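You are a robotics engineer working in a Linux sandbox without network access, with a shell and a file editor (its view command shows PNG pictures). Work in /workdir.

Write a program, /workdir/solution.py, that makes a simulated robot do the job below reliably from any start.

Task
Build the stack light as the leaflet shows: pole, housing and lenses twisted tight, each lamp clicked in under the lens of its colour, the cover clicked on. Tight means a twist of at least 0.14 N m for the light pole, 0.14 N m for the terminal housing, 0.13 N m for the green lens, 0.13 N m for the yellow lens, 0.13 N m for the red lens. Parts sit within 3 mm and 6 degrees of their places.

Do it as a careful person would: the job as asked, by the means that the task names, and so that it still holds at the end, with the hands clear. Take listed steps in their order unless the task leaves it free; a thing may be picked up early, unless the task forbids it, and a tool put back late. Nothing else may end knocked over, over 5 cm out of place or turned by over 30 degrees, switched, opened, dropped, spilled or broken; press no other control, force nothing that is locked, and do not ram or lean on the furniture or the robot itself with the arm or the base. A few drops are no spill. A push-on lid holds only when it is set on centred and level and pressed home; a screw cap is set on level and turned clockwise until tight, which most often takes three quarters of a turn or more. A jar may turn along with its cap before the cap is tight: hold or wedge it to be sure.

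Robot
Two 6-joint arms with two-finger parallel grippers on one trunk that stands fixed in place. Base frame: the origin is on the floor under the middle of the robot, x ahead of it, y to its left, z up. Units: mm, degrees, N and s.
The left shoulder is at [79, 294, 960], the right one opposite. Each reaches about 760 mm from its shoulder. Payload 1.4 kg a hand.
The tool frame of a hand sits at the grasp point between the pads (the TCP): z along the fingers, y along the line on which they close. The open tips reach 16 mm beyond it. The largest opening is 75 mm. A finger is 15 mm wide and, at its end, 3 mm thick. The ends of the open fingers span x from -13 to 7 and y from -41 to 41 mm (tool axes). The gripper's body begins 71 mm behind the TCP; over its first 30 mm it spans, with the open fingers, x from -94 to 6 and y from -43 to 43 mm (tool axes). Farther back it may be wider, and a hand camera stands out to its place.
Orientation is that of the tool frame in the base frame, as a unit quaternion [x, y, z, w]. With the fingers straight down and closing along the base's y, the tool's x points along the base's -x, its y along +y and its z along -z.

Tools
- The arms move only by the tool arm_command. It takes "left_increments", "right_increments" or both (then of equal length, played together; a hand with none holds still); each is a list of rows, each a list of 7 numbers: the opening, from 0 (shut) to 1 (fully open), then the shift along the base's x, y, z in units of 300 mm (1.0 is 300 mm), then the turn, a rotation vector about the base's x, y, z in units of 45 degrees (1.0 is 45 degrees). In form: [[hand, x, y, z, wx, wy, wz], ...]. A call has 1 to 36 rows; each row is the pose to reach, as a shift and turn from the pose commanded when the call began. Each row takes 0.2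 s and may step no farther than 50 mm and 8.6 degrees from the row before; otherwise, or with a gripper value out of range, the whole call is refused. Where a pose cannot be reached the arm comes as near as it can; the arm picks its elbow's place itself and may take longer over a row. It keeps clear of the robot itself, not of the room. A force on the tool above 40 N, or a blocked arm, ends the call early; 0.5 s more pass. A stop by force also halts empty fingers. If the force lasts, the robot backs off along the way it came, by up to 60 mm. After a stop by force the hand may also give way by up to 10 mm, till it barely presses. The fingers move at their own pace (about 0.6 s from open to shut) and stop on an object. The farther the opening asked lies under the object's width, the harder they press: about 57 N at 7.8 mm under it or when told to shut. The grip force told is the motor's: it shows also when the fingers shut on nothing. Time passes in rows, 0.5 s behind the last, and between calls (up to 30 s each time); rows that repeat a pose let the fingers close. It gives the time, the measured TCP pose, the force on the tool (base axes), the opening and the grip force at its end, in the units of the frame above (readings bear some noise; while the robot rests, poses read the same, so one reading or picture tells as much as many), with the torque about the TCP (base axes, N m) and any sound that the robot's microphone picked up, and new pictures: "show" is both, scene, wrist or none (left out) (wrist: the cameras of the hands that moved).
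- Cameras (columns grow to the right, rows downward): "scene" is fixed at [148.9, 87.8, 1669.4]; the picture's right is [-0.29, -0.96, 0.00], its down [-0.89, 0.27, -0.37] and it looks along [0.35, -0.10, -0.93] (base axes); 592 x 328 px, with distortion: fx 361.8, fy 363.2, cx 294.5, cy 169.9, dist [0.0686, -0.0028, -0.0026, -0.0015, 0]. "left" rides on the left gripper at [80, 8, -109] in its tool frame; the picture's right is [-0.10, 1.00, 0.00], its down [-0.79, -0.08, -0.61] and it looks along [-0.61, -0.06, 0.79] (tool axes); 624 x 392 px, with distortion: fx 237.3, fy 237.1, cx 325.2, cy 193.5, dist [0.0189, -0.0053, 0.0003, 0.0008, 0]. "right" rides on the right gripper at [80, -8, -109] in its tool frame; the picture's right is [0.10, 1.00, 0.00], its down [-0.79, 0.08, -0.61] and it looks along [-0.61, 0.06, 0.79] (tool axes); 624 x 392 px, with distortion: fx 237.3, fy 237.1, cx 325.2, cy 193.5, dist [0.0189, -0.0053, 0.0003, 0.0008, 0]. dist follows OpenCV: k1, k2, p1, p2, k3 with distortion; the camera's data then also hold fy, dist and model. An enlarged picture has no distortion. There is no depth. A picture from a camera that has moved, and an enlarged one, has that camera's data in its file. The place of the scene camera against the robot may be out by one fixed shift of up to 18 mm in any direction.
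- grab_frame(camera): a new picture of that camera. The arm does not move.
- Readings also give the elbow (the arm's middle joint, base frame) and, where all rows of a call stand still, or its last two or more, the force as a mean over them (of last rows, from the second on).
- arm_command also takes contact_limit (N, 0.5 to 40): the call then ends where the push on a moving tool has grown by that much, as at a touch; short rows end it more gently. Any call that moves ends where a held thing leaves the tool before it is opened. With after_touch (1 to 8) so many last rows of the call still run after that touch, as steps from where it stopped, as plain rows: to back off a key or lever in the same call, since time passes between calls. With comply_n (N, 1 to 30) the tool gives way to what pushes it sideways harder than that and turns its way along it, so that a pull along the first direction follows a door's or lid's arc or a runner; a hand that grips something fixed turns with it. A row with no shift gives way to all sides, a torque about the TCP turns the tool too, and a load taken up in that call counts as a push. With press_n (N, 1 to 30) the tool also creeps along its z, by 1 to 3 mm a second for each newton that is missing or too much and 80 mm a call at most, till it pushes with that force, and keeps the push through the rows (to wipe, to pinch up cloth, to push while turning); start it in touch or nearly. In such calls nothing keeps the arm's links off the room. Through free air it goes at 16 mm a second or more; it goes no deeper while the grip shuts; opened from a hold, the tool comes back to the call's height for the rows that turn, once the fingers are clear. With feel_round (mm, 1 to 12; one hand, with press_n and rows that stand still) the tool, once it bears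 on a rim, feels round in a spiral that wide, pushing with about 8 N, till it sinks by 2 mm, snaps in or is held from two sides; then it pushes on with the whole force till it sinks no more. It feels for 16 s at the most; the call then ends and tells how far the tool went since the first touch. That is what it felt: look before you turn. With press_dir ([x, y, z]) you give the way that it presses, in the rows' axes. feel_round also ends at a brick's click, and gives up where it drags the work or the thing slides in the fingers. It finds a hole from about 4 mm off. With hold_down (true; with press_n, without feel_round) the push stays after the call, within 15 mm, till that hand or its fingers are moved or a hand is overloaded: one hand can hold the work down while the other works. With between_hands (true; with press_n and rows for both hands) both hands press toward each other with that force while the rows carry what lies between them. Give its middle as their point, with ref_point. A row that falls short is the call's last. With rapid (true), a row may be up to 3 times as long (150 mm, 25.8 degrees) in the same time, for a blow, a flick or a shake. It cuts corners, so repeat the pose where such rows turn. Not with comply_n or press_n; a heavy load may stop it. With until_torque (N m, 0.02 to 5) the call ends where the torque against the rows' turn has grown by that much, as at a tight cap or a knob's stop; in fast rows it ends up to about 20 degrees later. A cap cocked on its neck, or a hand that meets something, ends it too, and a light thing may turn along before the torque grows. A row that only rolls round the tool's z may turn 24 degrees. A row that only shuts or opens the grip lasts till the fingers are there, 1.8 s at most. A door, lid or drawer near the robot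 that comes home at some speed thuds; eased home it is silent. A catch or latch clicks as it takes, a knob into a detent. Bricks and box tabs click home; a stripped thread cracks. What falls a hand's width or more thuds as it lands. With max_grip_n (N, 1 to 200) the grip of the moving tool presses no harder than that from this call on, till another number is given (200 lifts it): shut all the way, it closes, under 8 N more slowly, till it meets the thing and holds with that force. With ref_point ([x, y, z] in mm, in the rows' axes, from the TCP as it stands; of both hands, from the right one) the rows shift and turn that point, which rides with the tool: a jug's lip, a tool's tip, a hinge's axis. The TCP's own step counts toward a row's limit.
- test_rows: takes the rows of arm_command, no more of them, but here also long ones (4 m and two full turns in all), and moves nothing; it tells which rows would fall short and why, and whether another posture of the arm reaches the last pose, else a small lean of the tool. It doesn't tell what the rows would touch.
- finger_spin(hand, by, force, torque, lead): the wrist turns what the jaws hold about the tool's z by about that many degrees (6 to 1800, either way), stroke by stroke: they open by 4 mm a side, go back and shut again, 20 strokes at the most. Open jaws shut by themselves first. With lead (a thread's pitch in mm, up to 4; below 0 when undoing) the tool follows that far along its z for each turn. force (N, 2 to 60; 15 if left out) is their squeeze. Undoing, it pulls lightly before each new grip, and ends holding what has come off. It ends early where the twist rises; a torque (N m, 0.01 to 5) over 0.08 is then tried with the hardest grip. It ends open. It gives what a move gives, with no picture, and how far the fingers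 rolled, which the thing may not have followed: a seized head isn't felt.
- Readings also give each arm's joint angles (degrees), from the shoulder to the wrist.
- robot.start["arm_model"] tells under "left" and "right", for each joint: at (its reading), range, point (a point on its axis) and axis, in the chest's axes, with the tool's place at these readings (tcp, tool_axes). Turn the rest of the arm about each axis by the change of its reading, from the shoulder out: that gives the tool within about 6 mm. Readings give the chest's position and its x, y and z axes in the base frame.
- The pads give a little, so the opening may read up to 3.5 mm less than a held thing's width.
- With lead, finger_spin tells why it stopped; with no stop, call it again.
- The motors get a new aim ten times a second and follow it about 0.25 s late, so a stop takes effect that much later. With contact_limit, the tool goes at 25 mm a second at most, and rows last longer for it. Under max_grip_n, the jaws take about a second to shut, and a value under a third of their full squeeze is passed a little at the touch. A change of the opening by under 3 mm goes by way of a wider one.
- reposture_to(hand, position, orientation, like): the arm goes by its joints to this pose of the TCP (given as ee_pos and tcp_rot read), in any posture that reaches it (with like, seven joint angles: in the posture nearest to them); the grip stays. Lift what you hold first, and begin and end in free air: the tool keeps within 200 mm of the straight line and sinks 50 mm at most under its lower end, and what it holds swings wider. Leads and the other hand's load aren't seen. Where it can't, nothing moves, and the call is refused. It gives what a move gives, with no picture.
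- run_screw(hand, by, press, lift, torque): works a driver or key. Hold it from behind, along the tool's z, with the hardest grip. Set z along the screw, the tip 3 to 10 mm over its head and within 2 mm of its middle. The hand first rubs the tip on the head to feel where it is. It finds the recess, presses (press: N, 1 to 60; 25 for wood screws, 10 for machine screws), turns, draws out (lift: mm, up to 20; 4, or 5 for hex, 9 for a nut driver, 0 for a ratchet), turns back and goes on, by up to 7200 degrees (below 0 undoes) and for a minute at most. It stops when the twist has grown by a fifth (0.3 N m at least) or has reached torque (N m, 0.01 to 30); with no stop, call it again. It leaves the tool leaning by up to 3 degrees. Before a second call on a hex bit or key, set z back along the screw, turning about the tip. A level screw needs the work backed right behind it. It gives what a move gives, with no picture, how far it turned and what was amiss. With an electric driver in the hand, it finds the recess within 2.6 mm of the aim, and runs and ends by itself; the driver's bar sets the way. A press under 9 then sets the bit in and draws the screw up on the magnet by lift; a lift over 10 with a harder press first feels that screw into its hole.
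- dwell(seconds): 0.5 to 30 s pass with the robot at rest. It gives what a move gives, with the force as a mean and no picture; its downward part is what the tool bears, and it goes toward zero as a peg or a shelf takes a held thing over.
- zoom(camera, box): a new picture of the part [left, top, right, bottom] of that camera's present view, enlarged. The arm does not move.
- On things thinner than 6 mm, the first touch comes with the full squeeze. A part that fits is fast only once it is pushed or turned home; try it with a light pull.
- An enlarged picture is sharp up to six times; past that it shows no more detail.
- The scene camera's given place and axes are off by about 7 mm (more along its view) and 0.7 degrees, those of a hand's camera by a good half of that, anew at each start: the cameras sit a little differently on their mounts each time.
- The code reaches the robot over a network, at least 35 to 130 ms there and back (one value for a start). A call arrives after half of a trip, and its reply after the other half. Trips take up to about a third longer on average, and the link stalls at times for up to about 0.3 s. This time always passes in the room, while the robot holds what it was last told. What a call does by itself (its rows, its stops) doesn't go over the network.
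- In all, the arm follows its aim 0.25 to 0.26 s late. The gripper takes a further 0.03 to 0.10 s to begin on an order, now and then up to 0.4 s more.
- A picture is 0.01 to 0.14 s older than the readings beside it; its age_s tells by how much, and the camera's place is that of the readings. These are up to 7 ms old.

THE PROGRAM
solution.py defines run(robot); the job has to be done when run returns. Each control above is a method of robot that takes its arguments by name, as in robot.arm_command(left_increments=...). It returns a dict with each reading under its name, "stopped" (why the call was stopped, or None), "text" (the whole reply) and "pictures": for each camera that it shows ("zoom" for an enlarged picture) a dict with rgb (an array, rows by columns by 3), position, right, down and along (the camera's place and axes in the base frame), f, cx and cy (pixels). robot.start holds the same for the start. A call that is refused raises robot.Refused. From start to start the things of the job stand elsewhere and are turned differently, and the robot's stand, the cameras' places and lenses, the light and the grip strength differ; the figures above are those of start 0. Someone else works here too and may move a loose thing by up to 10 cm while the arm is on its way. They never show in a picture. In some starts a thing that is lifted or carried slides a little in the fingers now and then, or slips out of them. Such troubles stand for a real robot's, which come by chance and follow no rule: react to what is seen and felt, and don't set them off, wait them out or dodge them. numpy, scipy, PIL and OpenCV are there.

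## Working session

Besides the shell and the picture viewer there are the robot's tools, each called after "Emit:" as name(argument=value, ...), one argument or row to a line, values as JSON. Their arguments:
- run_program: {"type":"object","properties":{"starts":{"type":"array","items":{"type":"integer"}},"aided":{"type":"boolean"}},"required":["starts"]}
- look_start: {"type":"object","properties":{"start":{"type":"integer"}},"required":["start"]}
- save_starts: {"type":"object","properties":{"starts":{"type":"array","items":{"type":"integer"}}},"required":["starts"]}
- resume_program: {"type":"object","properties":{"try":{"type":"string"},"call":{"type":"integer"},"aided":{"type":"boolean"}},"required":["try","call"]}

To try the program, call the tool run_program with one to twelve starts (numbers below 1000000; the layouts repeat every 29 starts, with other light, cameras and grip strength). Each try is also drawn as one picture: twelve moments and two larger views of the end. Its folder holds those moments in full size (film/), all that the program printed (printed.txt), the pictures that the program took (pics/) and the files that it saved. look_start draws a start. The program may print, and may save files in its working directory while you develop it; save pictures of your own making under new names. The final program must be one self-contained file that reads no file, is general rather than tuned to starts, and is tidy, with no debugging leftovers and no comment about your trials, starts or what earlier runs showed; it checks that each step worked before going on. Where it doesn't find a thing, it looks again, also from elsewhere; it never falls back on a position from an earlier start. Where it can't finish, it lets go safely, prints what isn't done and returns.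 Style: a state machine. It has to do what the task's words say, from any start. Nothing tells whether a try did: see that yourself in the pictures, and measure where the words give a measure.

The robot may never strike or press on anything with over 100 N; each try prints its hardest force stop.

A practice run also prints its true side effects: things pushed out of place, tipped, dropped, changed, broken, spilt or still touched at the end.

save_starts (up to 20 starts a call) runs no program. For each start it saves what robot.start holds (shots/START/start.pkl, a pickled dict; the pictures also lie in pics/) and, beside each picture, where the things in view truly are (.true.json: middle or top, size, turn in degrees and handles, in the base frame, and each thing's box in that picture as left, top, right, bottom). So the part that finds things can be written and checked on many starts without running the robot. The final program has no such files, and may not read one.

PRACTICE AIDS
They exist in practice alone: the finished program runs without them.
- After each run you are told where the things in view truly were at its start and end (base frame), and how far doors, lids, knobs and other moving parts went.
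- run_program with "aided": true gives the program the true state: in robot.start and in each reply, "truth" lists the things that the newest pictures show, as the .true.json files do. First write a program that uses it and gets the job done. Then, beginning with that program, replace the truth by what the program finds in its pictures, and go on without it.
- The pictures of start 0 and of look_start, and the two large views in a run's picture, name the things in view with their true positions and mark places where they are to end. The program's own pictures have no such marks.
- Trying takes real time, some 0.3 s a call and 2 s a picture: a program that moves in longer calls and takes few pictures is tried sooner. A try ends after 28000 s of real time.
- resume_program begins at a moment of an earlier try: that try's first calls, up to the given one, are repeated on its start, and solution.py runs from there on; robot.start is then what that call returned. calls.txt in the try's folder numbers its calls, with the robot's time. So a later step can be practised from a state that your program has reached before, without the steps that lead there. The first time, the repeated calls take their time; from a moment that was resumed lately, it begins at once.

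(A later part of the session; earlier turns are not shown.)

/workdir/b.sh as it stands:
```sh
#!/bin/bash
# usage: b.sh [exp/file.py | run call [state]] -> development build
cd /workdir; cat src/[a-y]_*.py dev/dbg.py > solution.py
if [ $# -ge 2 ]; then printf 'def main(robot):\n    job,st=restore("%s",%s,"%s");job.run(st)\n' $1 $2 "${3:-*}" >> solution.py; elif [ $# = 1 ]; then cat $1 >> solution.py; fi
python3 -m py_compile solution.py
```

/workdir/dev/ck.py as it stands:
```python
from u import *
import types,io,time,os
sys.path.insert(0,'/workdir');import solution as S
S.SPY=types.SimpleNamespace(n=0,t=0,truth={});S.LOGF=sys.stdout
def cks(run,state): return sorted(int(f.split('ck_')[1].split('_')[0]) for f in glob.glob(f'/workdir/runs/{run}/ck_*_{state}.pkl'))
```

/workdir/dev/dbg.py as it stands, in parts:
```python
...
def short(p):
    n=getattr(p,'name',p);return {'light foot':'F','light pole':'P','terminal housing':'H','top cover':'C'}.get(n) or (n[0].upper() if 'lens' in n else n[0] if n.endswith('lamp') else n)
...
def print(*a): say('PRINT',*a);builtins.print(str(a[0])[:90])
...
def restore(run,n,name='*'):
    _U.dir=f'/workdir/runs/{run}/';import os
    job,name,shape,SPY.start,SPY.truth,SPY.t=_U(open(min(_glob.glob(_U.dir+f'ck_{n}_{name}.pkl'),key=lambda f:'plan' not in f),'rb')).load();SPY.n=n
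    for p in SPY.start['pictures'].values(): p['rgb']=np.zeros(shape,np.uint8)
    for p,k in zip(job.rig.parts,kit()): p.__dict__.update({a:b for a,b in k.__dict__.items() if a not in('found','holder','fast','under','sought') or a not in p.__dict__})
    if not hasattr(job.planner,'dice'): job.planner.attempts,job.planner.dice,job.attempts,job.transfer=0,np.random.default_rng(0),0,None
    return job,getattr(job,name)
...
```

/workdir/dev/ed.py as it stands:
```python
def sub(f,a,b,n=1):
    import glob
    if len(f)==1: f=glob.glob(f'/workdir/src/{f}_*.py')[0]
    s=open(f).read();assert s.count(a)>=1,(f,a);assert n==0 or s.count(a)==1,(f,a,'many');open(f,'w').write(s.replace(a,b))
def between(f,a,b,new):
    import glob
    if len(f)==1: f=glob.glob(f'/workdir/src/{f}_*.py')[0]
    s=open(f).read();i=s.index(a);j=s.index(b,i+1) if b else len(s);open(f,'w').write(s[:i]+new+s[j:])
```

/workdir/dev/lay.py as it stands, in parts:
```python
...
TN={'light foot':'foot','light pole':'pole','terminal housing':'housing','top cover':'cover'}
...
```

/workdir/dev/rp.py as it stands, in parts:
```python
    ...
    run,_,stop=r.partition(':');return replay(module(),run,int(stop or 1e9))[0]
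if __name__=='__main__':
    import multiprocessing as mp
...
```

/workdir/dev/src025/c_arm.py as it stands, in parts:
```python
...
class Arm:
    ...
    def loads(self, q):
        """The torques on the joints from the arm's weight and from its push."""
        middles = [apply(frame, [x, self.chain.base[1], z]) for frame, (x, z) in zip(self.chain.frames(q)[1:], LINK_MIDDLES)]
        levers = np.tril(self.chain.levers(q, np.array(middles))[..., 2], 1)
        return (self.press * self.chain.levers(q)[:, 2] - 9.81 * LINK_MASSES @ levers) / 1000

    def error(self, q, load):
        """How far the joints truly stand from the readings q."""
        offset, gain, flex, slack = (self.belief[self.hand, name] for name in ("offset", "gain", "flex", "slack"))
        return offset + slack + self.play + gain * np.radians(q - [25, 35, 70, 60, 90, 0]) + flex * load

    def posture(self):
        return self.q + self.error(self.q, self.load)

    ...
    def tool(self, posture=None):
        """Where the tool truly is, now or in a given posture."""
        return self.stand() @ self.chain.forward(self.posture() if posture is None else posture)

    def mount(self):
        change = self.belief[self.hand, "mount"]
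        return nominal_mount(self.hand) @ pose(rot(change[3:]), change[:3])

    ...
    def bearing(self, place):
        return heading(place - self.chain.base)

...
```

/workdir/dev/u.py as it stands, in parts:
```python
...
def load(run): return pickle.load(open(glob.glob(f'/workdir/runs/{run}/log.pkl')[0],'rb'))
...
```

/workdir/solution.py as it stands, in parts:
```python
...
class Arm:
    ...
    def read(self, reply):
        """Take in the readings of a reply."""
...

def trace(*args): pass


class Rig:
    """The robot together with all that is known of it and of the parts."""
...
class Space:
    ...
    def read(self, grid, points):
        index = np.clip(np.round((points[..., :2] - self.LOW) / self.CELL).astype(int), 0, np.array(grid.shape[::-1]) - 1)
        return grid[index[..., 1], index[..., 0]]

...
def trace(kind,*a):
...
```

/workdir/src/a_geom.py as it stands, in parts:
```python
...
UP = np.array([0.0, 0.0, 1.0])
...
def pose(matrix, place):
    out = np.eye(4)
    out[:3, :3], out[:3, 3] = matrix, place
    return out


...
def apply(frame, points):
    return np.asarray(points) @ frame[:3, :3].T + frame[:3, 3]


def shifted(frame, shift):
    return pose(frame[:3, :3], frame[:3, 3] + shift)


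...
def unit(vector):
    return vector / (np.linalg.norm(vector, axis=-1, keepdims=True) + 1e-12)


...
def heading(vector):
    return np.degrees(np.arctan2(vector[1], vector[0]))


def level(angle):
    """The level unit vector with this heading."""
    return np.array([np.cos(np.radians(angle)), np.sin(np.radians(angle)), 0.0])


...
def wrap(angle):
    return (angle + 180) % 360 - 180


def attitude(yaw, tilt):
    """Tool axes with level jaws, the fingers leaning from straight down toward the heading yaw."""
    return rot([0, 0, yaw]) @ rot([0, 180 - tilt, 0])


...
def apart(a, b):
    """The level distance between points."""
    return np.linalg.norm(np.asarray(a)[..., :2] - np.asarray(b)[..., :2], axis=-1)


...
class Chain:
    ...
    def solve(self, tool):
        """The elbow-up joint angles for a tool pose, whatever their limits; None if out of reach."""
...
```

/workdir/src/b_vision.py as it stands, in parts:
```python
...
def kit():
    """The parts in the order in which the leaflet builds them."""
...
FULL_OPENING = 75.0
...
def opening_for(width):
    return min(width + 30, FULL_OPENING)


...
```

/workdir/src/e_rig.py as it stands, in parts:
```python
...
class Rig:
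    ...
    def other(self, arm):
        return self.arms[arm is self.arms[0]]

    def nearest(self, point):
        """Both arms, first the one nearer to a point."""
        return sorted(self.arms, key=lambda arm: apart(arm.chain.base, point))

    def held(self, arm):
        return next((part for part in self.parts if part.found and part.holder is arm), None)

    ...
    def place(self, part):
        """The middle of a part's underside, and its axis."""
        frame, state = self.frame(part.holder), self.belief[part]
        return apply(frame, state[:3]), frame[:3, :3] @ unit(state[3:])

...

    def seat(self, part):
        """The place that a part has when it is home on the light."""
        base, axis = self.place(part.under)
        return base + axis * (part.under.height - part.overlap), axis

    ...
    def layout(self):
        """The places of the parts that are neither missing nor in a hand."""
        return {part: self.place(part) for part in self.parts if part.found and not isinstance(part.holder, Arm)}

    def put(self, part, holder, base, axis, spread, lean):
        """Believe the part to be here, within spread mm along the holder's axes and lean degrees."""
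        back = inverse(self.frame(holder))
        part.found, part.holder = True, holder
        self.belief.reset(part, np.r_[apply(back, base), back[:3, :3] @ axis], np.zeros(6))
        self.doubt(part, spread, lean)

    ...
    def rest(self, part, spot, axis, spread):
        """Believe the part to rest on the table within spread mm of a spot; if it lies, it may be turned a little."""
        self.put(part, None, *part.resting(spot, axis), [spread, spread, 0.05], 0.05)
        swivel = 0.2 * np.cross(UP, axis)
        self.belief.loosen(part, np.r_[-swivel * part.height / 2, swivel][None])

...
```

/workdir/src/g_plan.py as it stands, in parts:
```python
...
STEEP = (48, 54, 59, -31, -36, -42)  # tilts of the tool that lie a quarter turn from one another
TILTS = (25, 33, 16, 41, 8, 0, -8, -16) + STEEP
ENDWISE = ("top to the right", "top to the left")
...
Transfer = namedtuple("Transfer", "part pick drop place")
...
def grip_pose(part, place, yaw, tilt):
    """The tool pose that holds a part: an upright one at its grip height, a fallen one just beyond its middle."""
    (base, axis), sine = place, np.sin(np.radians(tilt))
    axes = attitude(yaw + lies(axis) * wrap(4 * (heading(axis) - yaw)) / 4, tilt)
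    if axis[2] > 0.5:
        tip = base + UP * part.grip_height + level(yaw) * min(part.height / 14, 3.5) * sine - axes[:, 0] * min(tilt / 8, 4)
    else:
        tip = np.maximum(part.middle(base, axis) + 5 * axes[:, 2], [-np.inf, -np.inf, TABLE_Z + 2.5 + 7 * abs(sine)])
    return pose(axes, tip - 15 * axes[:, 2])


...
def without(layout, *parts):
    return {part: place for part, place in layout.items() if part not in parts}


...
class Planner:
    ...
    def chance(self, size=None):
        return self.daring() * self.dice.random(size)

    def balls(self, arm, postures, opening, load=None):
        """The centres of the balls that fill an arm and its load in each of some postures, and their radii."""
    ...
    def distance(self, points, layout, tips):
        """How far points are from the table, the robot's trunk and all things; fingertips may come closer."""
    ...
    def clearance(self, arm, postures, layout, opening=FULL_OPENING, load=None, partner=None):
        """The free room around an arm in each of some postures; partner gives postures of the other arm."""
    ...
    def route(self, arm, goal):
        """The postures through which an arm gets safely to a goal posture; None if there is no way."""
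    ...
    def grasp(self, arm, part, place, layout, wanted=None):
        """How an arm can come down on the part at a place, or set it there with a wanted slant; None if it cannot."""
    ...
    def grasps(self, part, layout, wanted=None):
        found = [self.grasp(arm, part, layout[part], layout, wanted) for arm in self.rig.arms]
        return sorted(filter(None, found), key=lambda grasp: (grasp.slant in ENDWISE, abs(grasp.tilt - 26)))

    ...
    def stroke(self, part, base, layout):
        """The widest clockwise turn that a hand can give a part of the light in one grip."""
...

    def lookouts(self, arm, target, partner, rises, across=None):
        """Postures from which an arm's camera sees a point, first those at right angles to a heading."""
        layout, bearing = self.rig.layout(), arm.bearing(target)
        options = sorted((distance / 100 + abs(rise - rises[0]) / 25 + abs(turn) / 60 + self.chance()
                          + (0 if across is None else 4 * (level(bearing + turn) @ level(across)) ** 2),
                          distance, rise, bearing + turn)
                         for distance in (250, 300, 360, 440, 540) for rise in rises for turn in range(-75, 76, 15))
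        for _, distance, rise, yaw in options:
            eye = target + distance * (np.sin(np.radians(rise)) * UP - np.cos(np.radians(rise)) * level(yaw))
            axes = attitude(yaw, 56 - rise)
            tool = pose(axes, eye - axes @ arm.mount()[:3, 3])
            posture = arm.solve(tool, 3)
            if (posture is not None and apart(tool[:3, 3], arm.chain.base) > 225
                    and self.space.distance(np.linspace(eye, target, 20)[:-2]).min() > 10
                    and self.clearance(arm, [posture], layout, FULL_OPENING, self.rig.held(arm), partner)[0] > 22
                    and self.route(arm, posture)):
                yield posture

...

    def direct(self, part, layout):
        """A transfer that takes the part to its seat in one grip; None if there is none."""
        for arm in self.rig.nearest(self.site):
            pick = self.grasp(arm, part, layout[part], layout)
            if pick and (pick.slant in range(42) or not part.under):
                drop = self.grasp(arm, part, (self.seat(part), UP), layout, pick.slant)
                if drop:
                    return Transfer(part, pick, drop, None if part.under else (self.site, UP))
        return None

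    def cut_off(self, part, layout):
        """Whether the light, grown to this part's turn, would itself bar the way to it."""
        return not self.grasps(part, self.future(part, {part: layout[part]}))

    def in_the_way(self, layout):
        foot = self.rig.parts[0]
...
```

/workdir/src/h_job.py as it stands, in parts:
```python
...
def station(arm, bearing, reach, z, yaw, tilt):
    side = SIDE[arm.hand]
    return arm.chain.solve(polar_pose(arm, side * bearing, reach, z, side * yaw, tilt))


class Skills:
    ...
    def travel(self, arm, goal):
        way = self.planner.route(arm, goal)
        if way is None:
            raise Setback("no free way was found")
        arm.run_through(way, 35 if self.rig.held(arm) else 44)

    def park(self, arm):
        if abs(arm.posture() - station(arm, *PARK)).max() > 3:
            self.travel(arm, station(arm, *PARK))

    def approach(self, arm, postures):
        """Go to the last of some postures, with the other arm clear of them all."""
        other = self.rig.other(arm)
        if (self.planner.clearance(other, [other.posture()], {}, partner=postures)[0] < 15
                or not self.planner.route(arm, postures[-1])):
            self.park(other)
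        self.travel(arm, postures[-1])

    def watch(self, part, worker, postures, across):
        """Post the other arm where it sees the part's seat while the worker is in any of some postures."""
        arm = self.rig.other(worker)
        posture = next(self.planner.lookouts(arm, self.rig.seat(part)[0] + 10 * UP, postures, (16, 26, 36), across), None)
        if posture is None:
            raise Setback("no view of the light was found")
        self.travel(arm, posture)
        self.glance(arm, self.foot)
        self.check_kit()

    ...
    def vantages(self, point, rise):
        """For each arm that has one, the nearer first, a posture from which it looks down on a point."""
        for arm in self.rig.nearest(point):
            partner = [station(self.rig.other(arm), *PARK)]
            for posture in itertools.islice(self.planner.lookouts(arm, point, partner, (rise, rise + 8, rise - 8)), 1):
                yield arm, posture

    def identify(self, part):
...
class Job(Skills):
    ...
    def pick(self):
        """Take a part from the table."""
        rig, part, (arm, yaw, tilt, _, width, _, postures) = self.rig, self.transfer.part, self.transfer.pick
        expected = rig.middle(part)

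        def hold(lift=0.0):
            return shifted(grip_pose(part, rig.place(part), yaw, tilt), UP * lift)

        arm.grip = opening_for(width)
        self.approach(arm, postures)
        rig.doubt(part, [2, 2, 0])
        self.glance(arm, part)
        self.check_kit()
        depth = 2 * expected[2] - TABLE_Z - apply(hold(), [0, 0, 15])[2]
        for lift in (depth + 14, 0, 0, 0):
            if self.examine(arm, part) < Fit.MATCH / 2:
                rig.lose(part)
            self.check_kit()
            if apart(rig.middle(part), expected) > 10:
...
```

```bash
cd /workdir/dev && cat > t22.py <<'E'
from ck import *
import itertools,collections
S.LOGF=open('/dev/null','w')
for d in sorted(glob.glob('/workdir/runs/'+sys.argv[1]+'*')):
    run=d.split('/')[-1];out=[]
    for n in cks(run,'set_on'):
        _U=S._U;_U.dir=d+'/';job=_U(open(f'{d}/ck_{n}_set_on.pkl','rb')).load()[0];t=job.transfer;drop=t[2];arm,yaw,post=drop[0],drop[1],drop[-1]
        pl=job.planner;pl.attempts=0;pl.dice=np.random.default_rng(0);rig=job.rig;o=rig.other(arm)
        for p,k in zip(rig.parts,S.kit()): p.__dict__.update({a:b for a,b in k.__dict__.items() if a not in p.__dict__})
        if pl.clearance(o,[o.posture()],{},partner=post)[0]<15: o.q=S.station(o,*S.PARK)-o.error(o.q,o.load)
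        arm.q=post[-1]-arm.error(arm.q,arm.load)
        tg=rig.seat(t.part)[0]+10*S.UP
        ls=list(itertools.islice(pl.lookouts(o,tg,post,eval(sys.argv[2]),yaw),1))
        if ls:
            e=tg-(o.tool(ls[0])@o.mount())[:3,3];out.append(f"{S.short(t.part)}:{np.linalg.norm(e):.0f}/{-np.degrees(np.arcsin(S.unit(e)[2])):.0f}/{abs(S.wrap(S.heading(e)-yaw)):.0f}")
        else: out.append(S.short(t.part)+':NONE'+arm.hand)
    print(run,pl.site[:2].round(),' '.join(out))
E
python3 t22.py 022 16,26,36; python3 t22.py 022 16,26,6,36,46
```

```text
022_start0 [332. 149.] P:360/16/102 H:300/16/87 g:300/16/87 G:300/16/132 y:300/16/87 Y:300/16/87 r:300/16/88 R:300/16/88 C:300/16/88
022_start1 [332. 149.] 
022_start2 [371. 121.] P:360/16/98 H:300/16/83 g:300/16/83 G:300/16/83 y:300/16/113 Y:300/16/83 r:300/16/83 R:300/16/83 C:300/16/83
022_start3 [323.  94.] P:360/26/108 H:360/26/93 g:360/16/138 G:360/16/93 y:360/16/93 Y:360/16/93 r:NONEright r:360/16/94 R:360/16/94 C:360/16/94
022_start4 [312. 147.] P:440/26/103 H:360/26/91 g:300/16/91 G:300/16/91 y:300/16/91 Y:300/16/91 r:300/16/91 R:300/16/91 C:300/16/92
022_start5 [375. 240.] P:360/16/85
022_start6 [282. 122.] P:440/26/109 H:360/26/101 g:300/16/85 G:300/16/85 y:300/16/86 Y:300/16/86 r:300/16/86 R:NONEright R:300/16/86 C:300/16/86
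022_start7 [300. -59.] P:360/16/131 P:360/16/131 P:360/16/131 P:360/16/131 P:360/16/131 P:360/16/131
022_start8 [380. 205.] P:300/16/88 H:300/16/88 g:300/16/118 G:300/16/88 y:300/16/88 Y:300/16/88 r:300/16/89 R:300/16/89 C:300/16/89
022_start9 [318. 141.] P:300/16/106 H:300/16/106 g:300/16/90 G:300/16/90 y:300/16/91 Y:300/16/91 r:300/16/91 R:300/16/91 C:300/16/91
022_start0 [332. 149.] P:360/16/102 H:300/16/87 g:300/16/87 G:300/16/132 y:300/16/87 Y:300/16/87 r:300/16/88 R:300/16/88 C:300/16/88
022_start1 [332. 149.] 
022_start2 [371. 121.] P:360/16/98 H:300/16/83 g:300/16/83 G:300/16/83 y:300/16/113 Y:300/16/83 r:300/16/83 R:300/16/83 C:300/16/83
022_start3 [323.  94.] P:360/26/108 H:360/26/93 g:300/6/138 G:360/16/93 y:300/6/93 Y:300/6/93 r:300/6/139 r:300/6/94 R:300/6/94 C:300/6/94
022_start4 [312. 147.] P:440/26/103 H:300/6/106 g:300/16/91 G:300/16/91 y:300/16/91 Y:300/16/91 r:300/16/91 R:300/16/91 C:300/16/92
022_start5 [375. 240.] P:360/16/85
022_start6 [282. 122.] P:440/26/109 H:360/26/101 g:300/16/85 G:300/16/85 y:300/16/86 Y:300/16/86 r:300/16/86 R:NONEright R:300/16/86 C:300/16/86
022_start7 [300. -59.] P:300/6/131 P:300/6/131 P:300/6/131 P:300/6/131 P:300/6/131 P:300/6/131
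022_start8 [380. 205.] P:300/16/88 H:300/16/88 g:300/16/118 G:300/16/88 y:300/16/88 Y:300/16/88 r:300/16/89 R:300/16/89 C:300/16/89
022_start9 [318. 141.] P:300/16/106 H:300/16/106 g:300/16/90 G:300/16/90 y:300/16/91 Y:300/16/91 r:300/16/91 R:300/16/91 C:300/16/91
```

```bash
cd /workdir/dev && python3 - <<'E'
from ed import *
sub('h','''        arm.grip = opening_for(width)
        self.approach(arm, postures)
''','''        self.park(rig.other(arm))
        arm.grip = opening_for(width)
        self.travel(arm, postures[-1])
''')
sub('h','(16, 26, 36), across)','(16, 26, 36, 6), across)')
sub('/workdir/dev/t22.py',"if pl.clearance(o,[o.posture()],{},partner=post)[0]<15: o.q","o.q")
E
cd ..; ./b.sh; cd dev; python3 t22.py 022 16,26,36,6 | grep -c NONE; cat t19.py; cat > t23.py <<'E'
# plan-only walk through the whole job from each first checkpoint
from ck import *
import itertools
S.LOGF=open('/dev/null','w')
def walk(job):
    rig,pl=job.rig,job.planner;out=[];pl.site=None;job.part=job.foot;pl.attempts=0
    for p in rig.parts: p.fast=False
    def go(a,q):
        w=pl.route(a,q);a.q=q-a.error(a.q,a.load);a.load=a.loads(a.q);a.q=q-a.error(a.q,a.load)
        if w is None: out.append('!route')
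    def watch(part,a,post,yaw):
        o=rig.other(a);q=next(pl.lookouts(o,rig.seat(part)[0]+10*S.UP,post,(16,26,36,6),yaw),None)
        if q is None: out.append('!view')
        else: go(o,q)
    st=job.plan
    while st!=job.finish:
        try: st=st()
        except S.Setback as e: out.append('!'+S.short(job.part));st=job.plan;continue
        if st==job.pick:
            t=job.transfer;a=t.pick.arm;p=t.part;out.append(f"{S.short(p)}{a.hand[0]}{t.pick.tilt}{'v' if t.place else ''}")
            go(rig.other(a),S.station(rig.other(a),*S.PARK));go(a,t.pick.postures[-1]);p.holder=a;rig.belief.mean[rig.belief.slots[p]]=[0,0,15+p.grip_height,0,0,-1];go(a,t.drop.postures[-1])
            if t.place: rig.rest(p,t.place[0],t.place[1],1)
            else:
                watch(p,a,t.drop.postures,t.drop.yaw);rig.put(p,p.under,*rig.seat(p),[.1]*3,.1);p.fast=True
                if p.torque:
                    s=pl.stroke(p,rig.place(p)[0],rig.layout());out[-1]+=f'({s.arm.hand[0]}{s.tilt},{s.first-s.last:.0f})' if s else '(!stroke)'
            st=job.plan
    return out
if __name__=='__main__':
  for d in sorted(sum((glob.glob('/workdir/runs/'+a+'*') for a in sys.argv[1:]),[])):
    run=d.split('/')[-1];t=time.time();job,st=S.restore(run,cks(run,'plan')[0],'plan');out=walk(job)
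    print(run[4:],job.planner.site[:2].round(),f'{time.time()-t:.0f}s',*out,flush=True)
E
python3 t23.py 022
```

```text
1
from ck import *
rng=np.random.default_rng(int(sys.argv[1]));res=[]
for it in range(int(sys.argv[2])):
    run=f'022_start{rng.choice([0,2,3,4,6,8,9])}';n=rng.choice(cks(run,'pick'));job,_=S.restore(run,n,'pick');rig,pl,p=job.rig,job.planner,job.part
    if p is job.foot: continue
    lay=rig.layout();m=rig.middle(p)
    while True:
        s=m+rng.normal(0,60,3)*[1,1,0]
        if pl.space.read(pl.space.margins,s)>p.radius and all(S.apart(s,b)>q.radius+np.hypot(p.radius,p.height/2) for q,(b,_) in lay.items() if q is not p): break
    ax=-S.UP if p.name=='top cover' or p.radius>20 and rng.random()<.4 else S.level(rng.uniform(0,360))
    rig.rest(p,s,ax,1);seq=[];t0=time.time();ok=False
    for k in range(9):
        pl.attempts+=1;t=pl.next_transfer(p)
        if not t: pl.attempts+=2;continue
        seq.append(f'{S.short(t.part)}{t.pick.arm.hand[0]}{t.pick.tilt}>{t.drop.tilt}')
        if not t.place: ok=True;break
        rig.rest(t.part,t.part.middle(*t.place),t.place[1],1)
    res.append((ok,len(seq),time.time()-t0))
    if not ok or it<5 or len(seq)>5: print(ok,run,n,S.short(p),s[:2].round(),'flip' if ax[2] else [round(S.wrap(S.heading(ax)-a.bearing(s))) for a in rig.arms],[round(S.apart(s,a.chain.base)) for a in rig.arms],*seq,round(time.time()-t0),'free' if pl.grasps(p,{p:rig.place(p)}) else '',round(pl.space.distance(s)),round(S.apart(s,pl.site)))
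print(np.mean(res,0),len(res))
start0 [334. 152.] 1s Pl25(l0,210) Hl25(l0,210) gl33 Gr33(l0,210) yl25 Yl25(l0,210) rl33 Rl25(l0,210) Cl25
start1 [300. 120.] 3s Fl25v Pl48v Pl25(l0,210) Hl25(l0,210) gl25 Gr25(l0,210) yr48v yl25 Yl25(l0,210) rl25 Rl33(l0,210) Cl25
start2 [375. 120.] 7s Fl25v Pl25(l0,210) Hl25(l0,210) gl25 !G !G !G !G !G !G !G !G !G !G !G !G !G !G !G !G !G !G !G !G !G !G !G !G
start3 [330.  90.] 4s Fl48v Pl25(l0,210) Hl25(l0,210) gl41 Gl33(l0,210) yl25 Yl25(l0,210) rr25 Rl16(l0,210) Cl33
start4 [315. 150.] 3s Fl25v Pl25(l0,210) Hl25(l0,210) gl25 Gr48v Gl25(l0,210) yl33 Yl25(l0,210) rl25 Rl25(l0,210) Cl33
start5 [375. 240.] 2s Fl25v Pl33(l0,210) Hl0(l0,210) gl41 Gl25(l0,210) yl25 Yr25v Yl25(l0,210) rl33 Rl25(l0,210) Cl25
start6 [285. 120.] 3s Fl25v Pl25(l0,180) Hl25(l0,210) gl25 Gl25(l0,210) yl25 Yl25(l0,210) rl25 Rr25 !view(l0,210) Cl25
start7 [300. -60.] 3s Fr25v Pr25(r0,210) Hr41(r0,210) gr25 Gr25(r0,210) yr25 Yl41(r0,210) rr25 Rl33(r0,210) Cr25
start8 [390. 210.] 2s Hl25v Fl25v Pl25(l0,210) Hl25(l0,210) gr41 Gl25(l0,210) yl33 Yl25(l0,210) rl48v rl25 Rr25v Rl25(l0,210) Cl25
start9 [323. 138.] 1s Pl25(l0,210) Hl25(l0,210) gl41 Gl25(l0,210) yl41 Yl25(l0,210) rr25v rl25 Rr54v Rl25(l0,210) Cl33
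```

```bash
cd /workdir/dev && grep "STATE pick G" ../runs/022_start2/log.txt | cut -c1-80; python3 - <<'E'
from ck import *
run='022_start2';job,st=S.restore(run,cks(run,'plan')[0],'plan');rig=job.rig;pl=job.planner;lay=rig.layout();G=rig.parts[4]
print({S.short(p):b[:2].round() for p,(b,_) in lay.items()})
for a in rig.arms:
  for tilt in S.TILTS:
    for turn in range(-96,97,12):
        tool=S.grip_pose(G,lay[G],a.bearing(lay[G][0])+turn,tilt);ps=[a.solve(S.shifted(tool,S.UP*l),2) for l in (0,35,70)]
        if all(p is not None for p in ps):
            c,r=pl.balls(a,ps,75);g=pl.distance(c,{},r<5)-r;i,j=np.unravel_index(g.argmin(),g.shape)
            print(a.hand,tilt,turn,g.min().round(1),i,j,c[i,j].round(),r[j],pl.space.distance(c[i,j]).round())
E
```

```text
372 748s STATE pick G G right t59 [435. -60. 740.] F2 P2 H2 g2 G3 y3 Y2 r3 R3 C3
397 807s STATE pick G G left t25 None F2 P2 H2 g2 G3 y4 Y2 r4 R3 C3
{'F': array([465., -82.]), 'P': array([455., 161.]), 'H': array([307., -95.]), 'g': array([480.,  52.]), 'G': array([ 757., -154.]), 'y': array([601., -78.]), 'Y': array([332.,   9.]), 'r': array([ 617., -201.]), 'R': array([ 439., -202.]), 'C': array([563., -16.])}
right 59 -12 0.6 0 19 [ 605. -153.  762.] 21.0 79.0
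right 59 0 0.6 0 19 [ 608. -185.  762.] 21.0 61.0
right 59 12 0.5 0 19 [ 618. -215.  762.] 21.0 47.0
```

```bash
cd /workdir/dev && python3 - <<'E'
from ed import *
sub('g','''        tip = base + UP * part.grip_height + level(yaw) * min(part.height / 14, 3.5) * sine - axes[:, 0] * min(tilt / 8, 4)
''','''        height = part.grip_height + max(tilt - 48, 0) * max(part.height - 25, 0) / 40
        tip = base + UP * height + level(yaw) * min(part.height / 14, 3.5) * sine - axes[:, 0] * min(tilt / 8, 4)
''')
between('g','    def lookouts(self','    def seat(self','''    def lookouts(self, arm, target, layout, partner, rises, across=None):
        """Postures from which an arm's camera sees a point, first those at right angles to a heading."""
        bearing = arm.bearing(target)
        options = sorted((distance / 100 + abs(rise - rises[0]) / 25 + abs(turn) / 60 + self.chance()
                          + (0 if across is None else 4 * (level(bearing + turn) @ level(across)) ** 2),
                          distance, rise, bearing + turn)
                         for distance in (250, 300, 360, 440, 540) for rise in rises for turn in range(-75, 76, 15))
        for _, distance, rise, yaw in options:
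            eye = target + distance * (np.sin(np.radians(rise)) * UP - np.cos(np.radians(rise)) * level(yaw))
            axes = attitude(yaw, 56 - rise)
            tool = pose(axes, eye - axes @ arm.mount()[:3, 3])
            posture = arm.solve(tool, 3)
            if (posture is not None and apart(tool[:3, 3], arm.chain.base) > 225
                    and self.space.distance(np.linspace(eye, target, 20)[:-2]).min() > 10
                    and self.clearance(arm, [posture], layout, FULL_OPENING, self.rig.held(arm), partner)[0] > 22):
                yield posture

    def posts(self, worker, seat, layout, postures, across):
        """Lookouts from which the other arm sees a seat from the side while the worker is in any of some postures."""
        return self.lookouts(self.rig.other(worker), seat + 10 * UP, layout, postures, (16, 26, 36, 6), across)

    def first_in_reach(self, arm, postures):
        return next((posture for posture in postures if self.route(arm, posture)), None)

''')
between('g','    def direct(self','    def cut_off','''    def direct(self, part, layout):
        """A transfer that takes the part to its seat in one grip, in sight of the other hand; None if there is none."""
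        place = self.seat(part), UP
        for arm in self.rig.nearest(self.site):
            pick = self.grasp(arm, part, layout[part], layout)
            drop = pick and self.grasp(arm, part, place, layout, pick.slant)
            if drop and not part.under:
                return Transfer(part, pick, drop, place)
            if drop and 0 <= drop.tilt < STEEP[0]:
                posts = self.posts(arm, place[0], without(layout, part), drop.postures, drop.yaw)
                if len(list(itertools.islice(posts, 3))) == 3:
                    return Transfer(part, pick, drop, None)
        return None

''')
sub('h','''        posture = next(self.planner.lookouts(arm, self.rig.seat(part)[0] + 10 * UP, postures, (16, 26, 36, 6), across), None)
''','''        posts = self.planner.posts(worker, self.rig.seat(part)[0], self.rig.layout(), postures, across)
        posture = self.planner.first_in_reach(arm, posts)
''')
sub('h','''            for posture in itertools.islice(self.planner.lookouts(arm, point, partner, (rise, rise + 8, rise - 8)), 1):
                yield arm, posture
''','''            lookouts = self.planner.lookouts(arm, point, self.rig.layout(), partner, (rise, rise + 8, rise - 8))
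            posture = self.planner.first_in_reach(arm, lookouts)
            if posture is not None:
                yield arm, posture
''')
sub('/workdir/dev/t23.py',"next(pl.lookouts(o,rig.seat(part)[0]+10*S.UP,post,(16,26,36,6),yaw),None)","pl.first_in_reach(o,pl.posts(a,rig.seat(part)[0],rig.layout(),post,yaw))")
E
cd ..; ./b.sh; cd dev; python3 t23.py 022 | cut -c1-170; cat > t24.py <<'E'
# all 29 layouts with a synthetic Space from the truth
from t23 import *
import lay
rng=np.random.default_rng(int(sys.argv[1]))
for s in range(29):
    run=f'022_start{rng.integers(10)}';job,st=S.restore(run,cks(run,'plan')[0],'plan');rig=job.rig;sp=job.planner.space
    P,O=lay.layout(s)
    if len(P)<10: print(s,'missing',len(P));continue
    for p in rig.parts: rig.rest(p,np.array(P[lay.TN.get(p.name) or lay.TN[p.name+' insert']]['centre'],float)+rng.normal(0,3,3),S.UP,1)
    L=rig.layout();print(s,[(S.short(p),[g.tilt for g in job.planner.grasps(p,{p:L[p]})]) for p in rig.parts if not setattr(sp,'distance',lambda pts:np.full(pts.shape[:-1],99.)) and min([abs(g.tilt) for g in job.planner.grasps(p,{p:L[p]})]+[99])>48])
E
python3 t24.py 1 | grep -v "\[\]$"
```

```text
start0 [334. 152.] 1s Pl25(l0,210) Hl25(l0,210) gl33 Gr33(l0,210) yl25 Yl25(l0,210) rl33 Rl25(l0,210) Cl25
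start1 [300. 120.] 3s Fl25v Pl48v Pl25(l0,210) Hl25(l0,210) gl25 Gr25v Gl25(l0,210) yr48v yl25 Yl25(l0,210) rl25 Rl33(l0,210) Cl25
start2 [375. 120.] 3s Fl25v Pl25(l0,210) Hl25(l0,210) gl25 Gr59v Gl25(l0,210) yr33 Yl25(l0,210) rr25v rl25 Rl41(l0,210) Cl33
start3 [330.  90.] 4s Fl48v Pl25(l0,210) Hl25(l0,210) gl41 Gl33(l0,210) yl25 Yl25(l0,210) rr25 Rl16(l0,210) Cl33
start4 [315. 150.] 3s Fl25v Pl25(l0,210) Hl25(l0,210) gl25 Gr48v Gl25(l0,210) yl33 Yl25(l0,210) rl25 Rl25(l0,210) Cl33
start5 [375. 240.] 2s Fl25v Pl33(l0,210) Hl0(l0,210) gl41 Gl25(l0,210) yl25 Yr25v Yl25(l0,210) rl33 Rl25(l0,210) Cl25
start6 [285. 120.] 3s Fl25v Pl25(l0,180) Hl25(l0,210) gl25 Gl25(l0,210) yl25 Yl25(l0,210) rl25 Rr25v Rl25(l0,210) Cl25
start7 [300. -60.] 4s Fr25v Pr25(r0,210) Hr41(r0,210) gr25 Gr25(r0,210) yr25 Yl41(r0,210) rr25 Rl33v Rr25(r0,210) Cr25
start8 [390. 210.] 2s Hl25v Fl25v Pl25(l0,210) Hl25(l0,210) gr41 Gl25(l0,210) yl33 Yl25(l0,210) rl48v rl25 Rr25v Rl25(l0,210) Cl25
start9 [323. 138.] 2s Pl25(l0,210) Hl25(l0,210) gl41 Gl25(l0,210) yl41 Yl25(l0,210) rr25v rl25 Rr54v Rl25(l0,210) Cl33
2 [('G', [59])]
9 [('R', [54])]
11 [('G', [54])]
16 [('G', [])]
20 [('R', [54, 54])]
21 [('F', [54])]
28 missing 9
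```

```bash
cd /workdir/dev && python3 lay.py | grep -E "^( 2| 9|11|16|20|21|28) "; python3 - <<'E'
from ck import *
import lay
for run in ('022_start2','022_start5','022_start6'):
  job,st=S.restore(run,cks(run,'plan')[0],'plan');rig=job.rig;pl=job.planner;G=rig.parts[4];pl.space.distance=lambda pts:np.full(pts.shape[:-1],99.)
  P,O=lay.layout(16);rig.rest(G,np.array(P['green lens']['centre'],float),S.UP,1);L=rig.layout()
  for a in rig.arms:
    for tilt in (54,59,62,65):
        tool=S.grip_pose(G,L[G],a.bearing(L[G][0]),tilt);ps=[a.solve(S.shifted(tool,S.UP*l),-20) for l in (0,35,70)]
        if all(p is not None for p in ps):
            c,r=pl.balls(a,ps,75);g=pl.distance(c,{},r<5)-r;i,j=np.unravel_index(g.argmin(),g.shape)
            print(run,a.hand,tilt,g.min().round(1),j,ps[0]-a.error(a.q,a.load),S.apply(tool,[0,0,15])[2]-740)
print(a.chain.low,a.chain.high,P['green lens']['centre'])
E
```

```text
 2 n10 F(465,-80) hold R37 post P98 pair Cy40 far GR713 near  
 9 n10 F(321,136) leaf R48 hold g32 post F90 leafL442 pair ry28 far RR683 near  
11 n10 F(445,-4) hold y40 post C92 pair PR27 far gR626 GR687 YR636 near  
16 n10 F(420,27) leaf G78 hold g29 post C94 leafL430 pair ry30 far GR715 near P(221,76) 
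20 n10 F(533,51) hold G31 post Y35 pair CH50 far gR651 RL691 near  
21 n10 F(699,-31) leaf R102 hold C31 post r122 leafL386 pair Py33 far FR693 near r(217,118) 
28 n9 F(350,61) leaf R49 hold y47 post P84 leafL402 pair yY51 far rR697 RL676 near  
022_start2 right 59 8.0 19 [14.66 85.19 29.86  7.63 89.13 -0.67] 28.85366920280842
022_start2 right 62 1.9 19 [14.66 81.38 39.7  -1.41 89.12 -0.67] 30.98179037143575
022_start2 right 65 -4.2 19 [14.65 79.29 46.2  -8.82 89.11 -0.67] 33.10023114814658
022_start5 right 54 18.1 19 [14.84 84.8  27.09 12.43 89.74  0.09] 25.286067977499783
022_start5 right 59 7.9 19 [14.84 77.88 44.38 -2.94 89.73  0.09] 28.85366920280842
022_start5 right 62 1.8 19 [ 14.84  75.89  50.57 -10.13  89.73   0.09] 30.98179037143575
022_start5 right 65 -4.3 19 [ 14.83  74.62  55.45 -16.74  89.73   0.09] 33.10023114814658
022_start6 right 59 8.0 19 [15.03 88.04 24.04 12.14 90.53 -2.44] 28.85366920280842
022_start6 right 62 1.9 19 [15.03 82.97 36.46  1.79 90.51 -2.44] 30.98179037143575
022_start6 right 65 -4.2 19 [15.03 80.53 43.64 -5.96 90.5  -2.44] 33.10023114814658
[-148.  -88.    2.  -88.    2. -118.] [173. 118. 175.  88. 178. 118.] [751.0, -116.0, 766.0]
```

```bash
cd /workdir/dev && python3 - <<'E'
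from ed import *
sub('g',"max(tilt - 48, 0) * max(part.height - 25, 0) / 40","max(tilt - 52, 0) * np.clip((part.height - 25) / 18, 0, 1.5)")
sub('g',"TILTS = (25, 33, 16, 41, 8, 0, -8, -16) + STEEP","TILTS = (25, 33, 16, 41, 8, 0, -8, -16, 64) + STEEP")
E
cd ..; ./b.sh; cd dev; python3 t24.py 1 | grep -v "\[\]$";python3 t24.py 2 | grep -v "\[\]$"; python3 t19.py 3 40 | tail -8
```

```text
2 [('G', [59])]
9 [('R', [54, 64])]
11 [('G', [54])]
16 [('G', [64])]
20 [('R', [54, 54])]
21 [('F', [54])]
28 missing 9
2 [('G', [64])]
9 [('R', [54, 64])]
16 [('G', [59])]
20 [('R', [54, 54])]
21 [('F', [54, 54])]
28 missing 9
True 022_start2 332 g [505.  17.] [-172, 120] [528, 546] gr25>25 gl48>-42 gl25>25 0 free 183 165
True 022_start6 399 G [471.  46.] flip [483, 537] Gl48>-42 Gr54>-36 Gl25>25 1 free 178 199
True 022_start9 485 r [ 546. -158.] [28, -32] [667, 506] rr8>8 rl-36>54 rl25>25 0 free 30 375
True 022_start8 216 H [285.  58.] flip [330, 423] Hr-42>48 Hl48>-42 Hl25>25 1 free 86 183
False 022_start9 550 R [750. -74.] flip [785, 726] 1  54 482
False 022_start2 455 y [700. -63.] [170, 120] [736, 683] 1  86 372
[0.95 2.76 0.75] 38
```

```bash
cd /workdir && cat > final.sh <<'E'
#!/bin/bash
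cd /workdir; python3 - <<'P'
import glob,re
s=''.join(open(f).read() for f in sorted(glob.glob('src/[a-y]_*.py')))
s=s.replace('def trace(*args): pass\n\n\n','')
s=re.sub(r'(?m)^ *trace\(.*\n','',s)
assert 'trace' not in s
open('solution.py','w').write(s)
P
python3 -m py_compile solution.py; wc -l solution.py
E
chmod +x final.sh; ./final.sh; ./b.sh
```

```text
2006 solution.py
```

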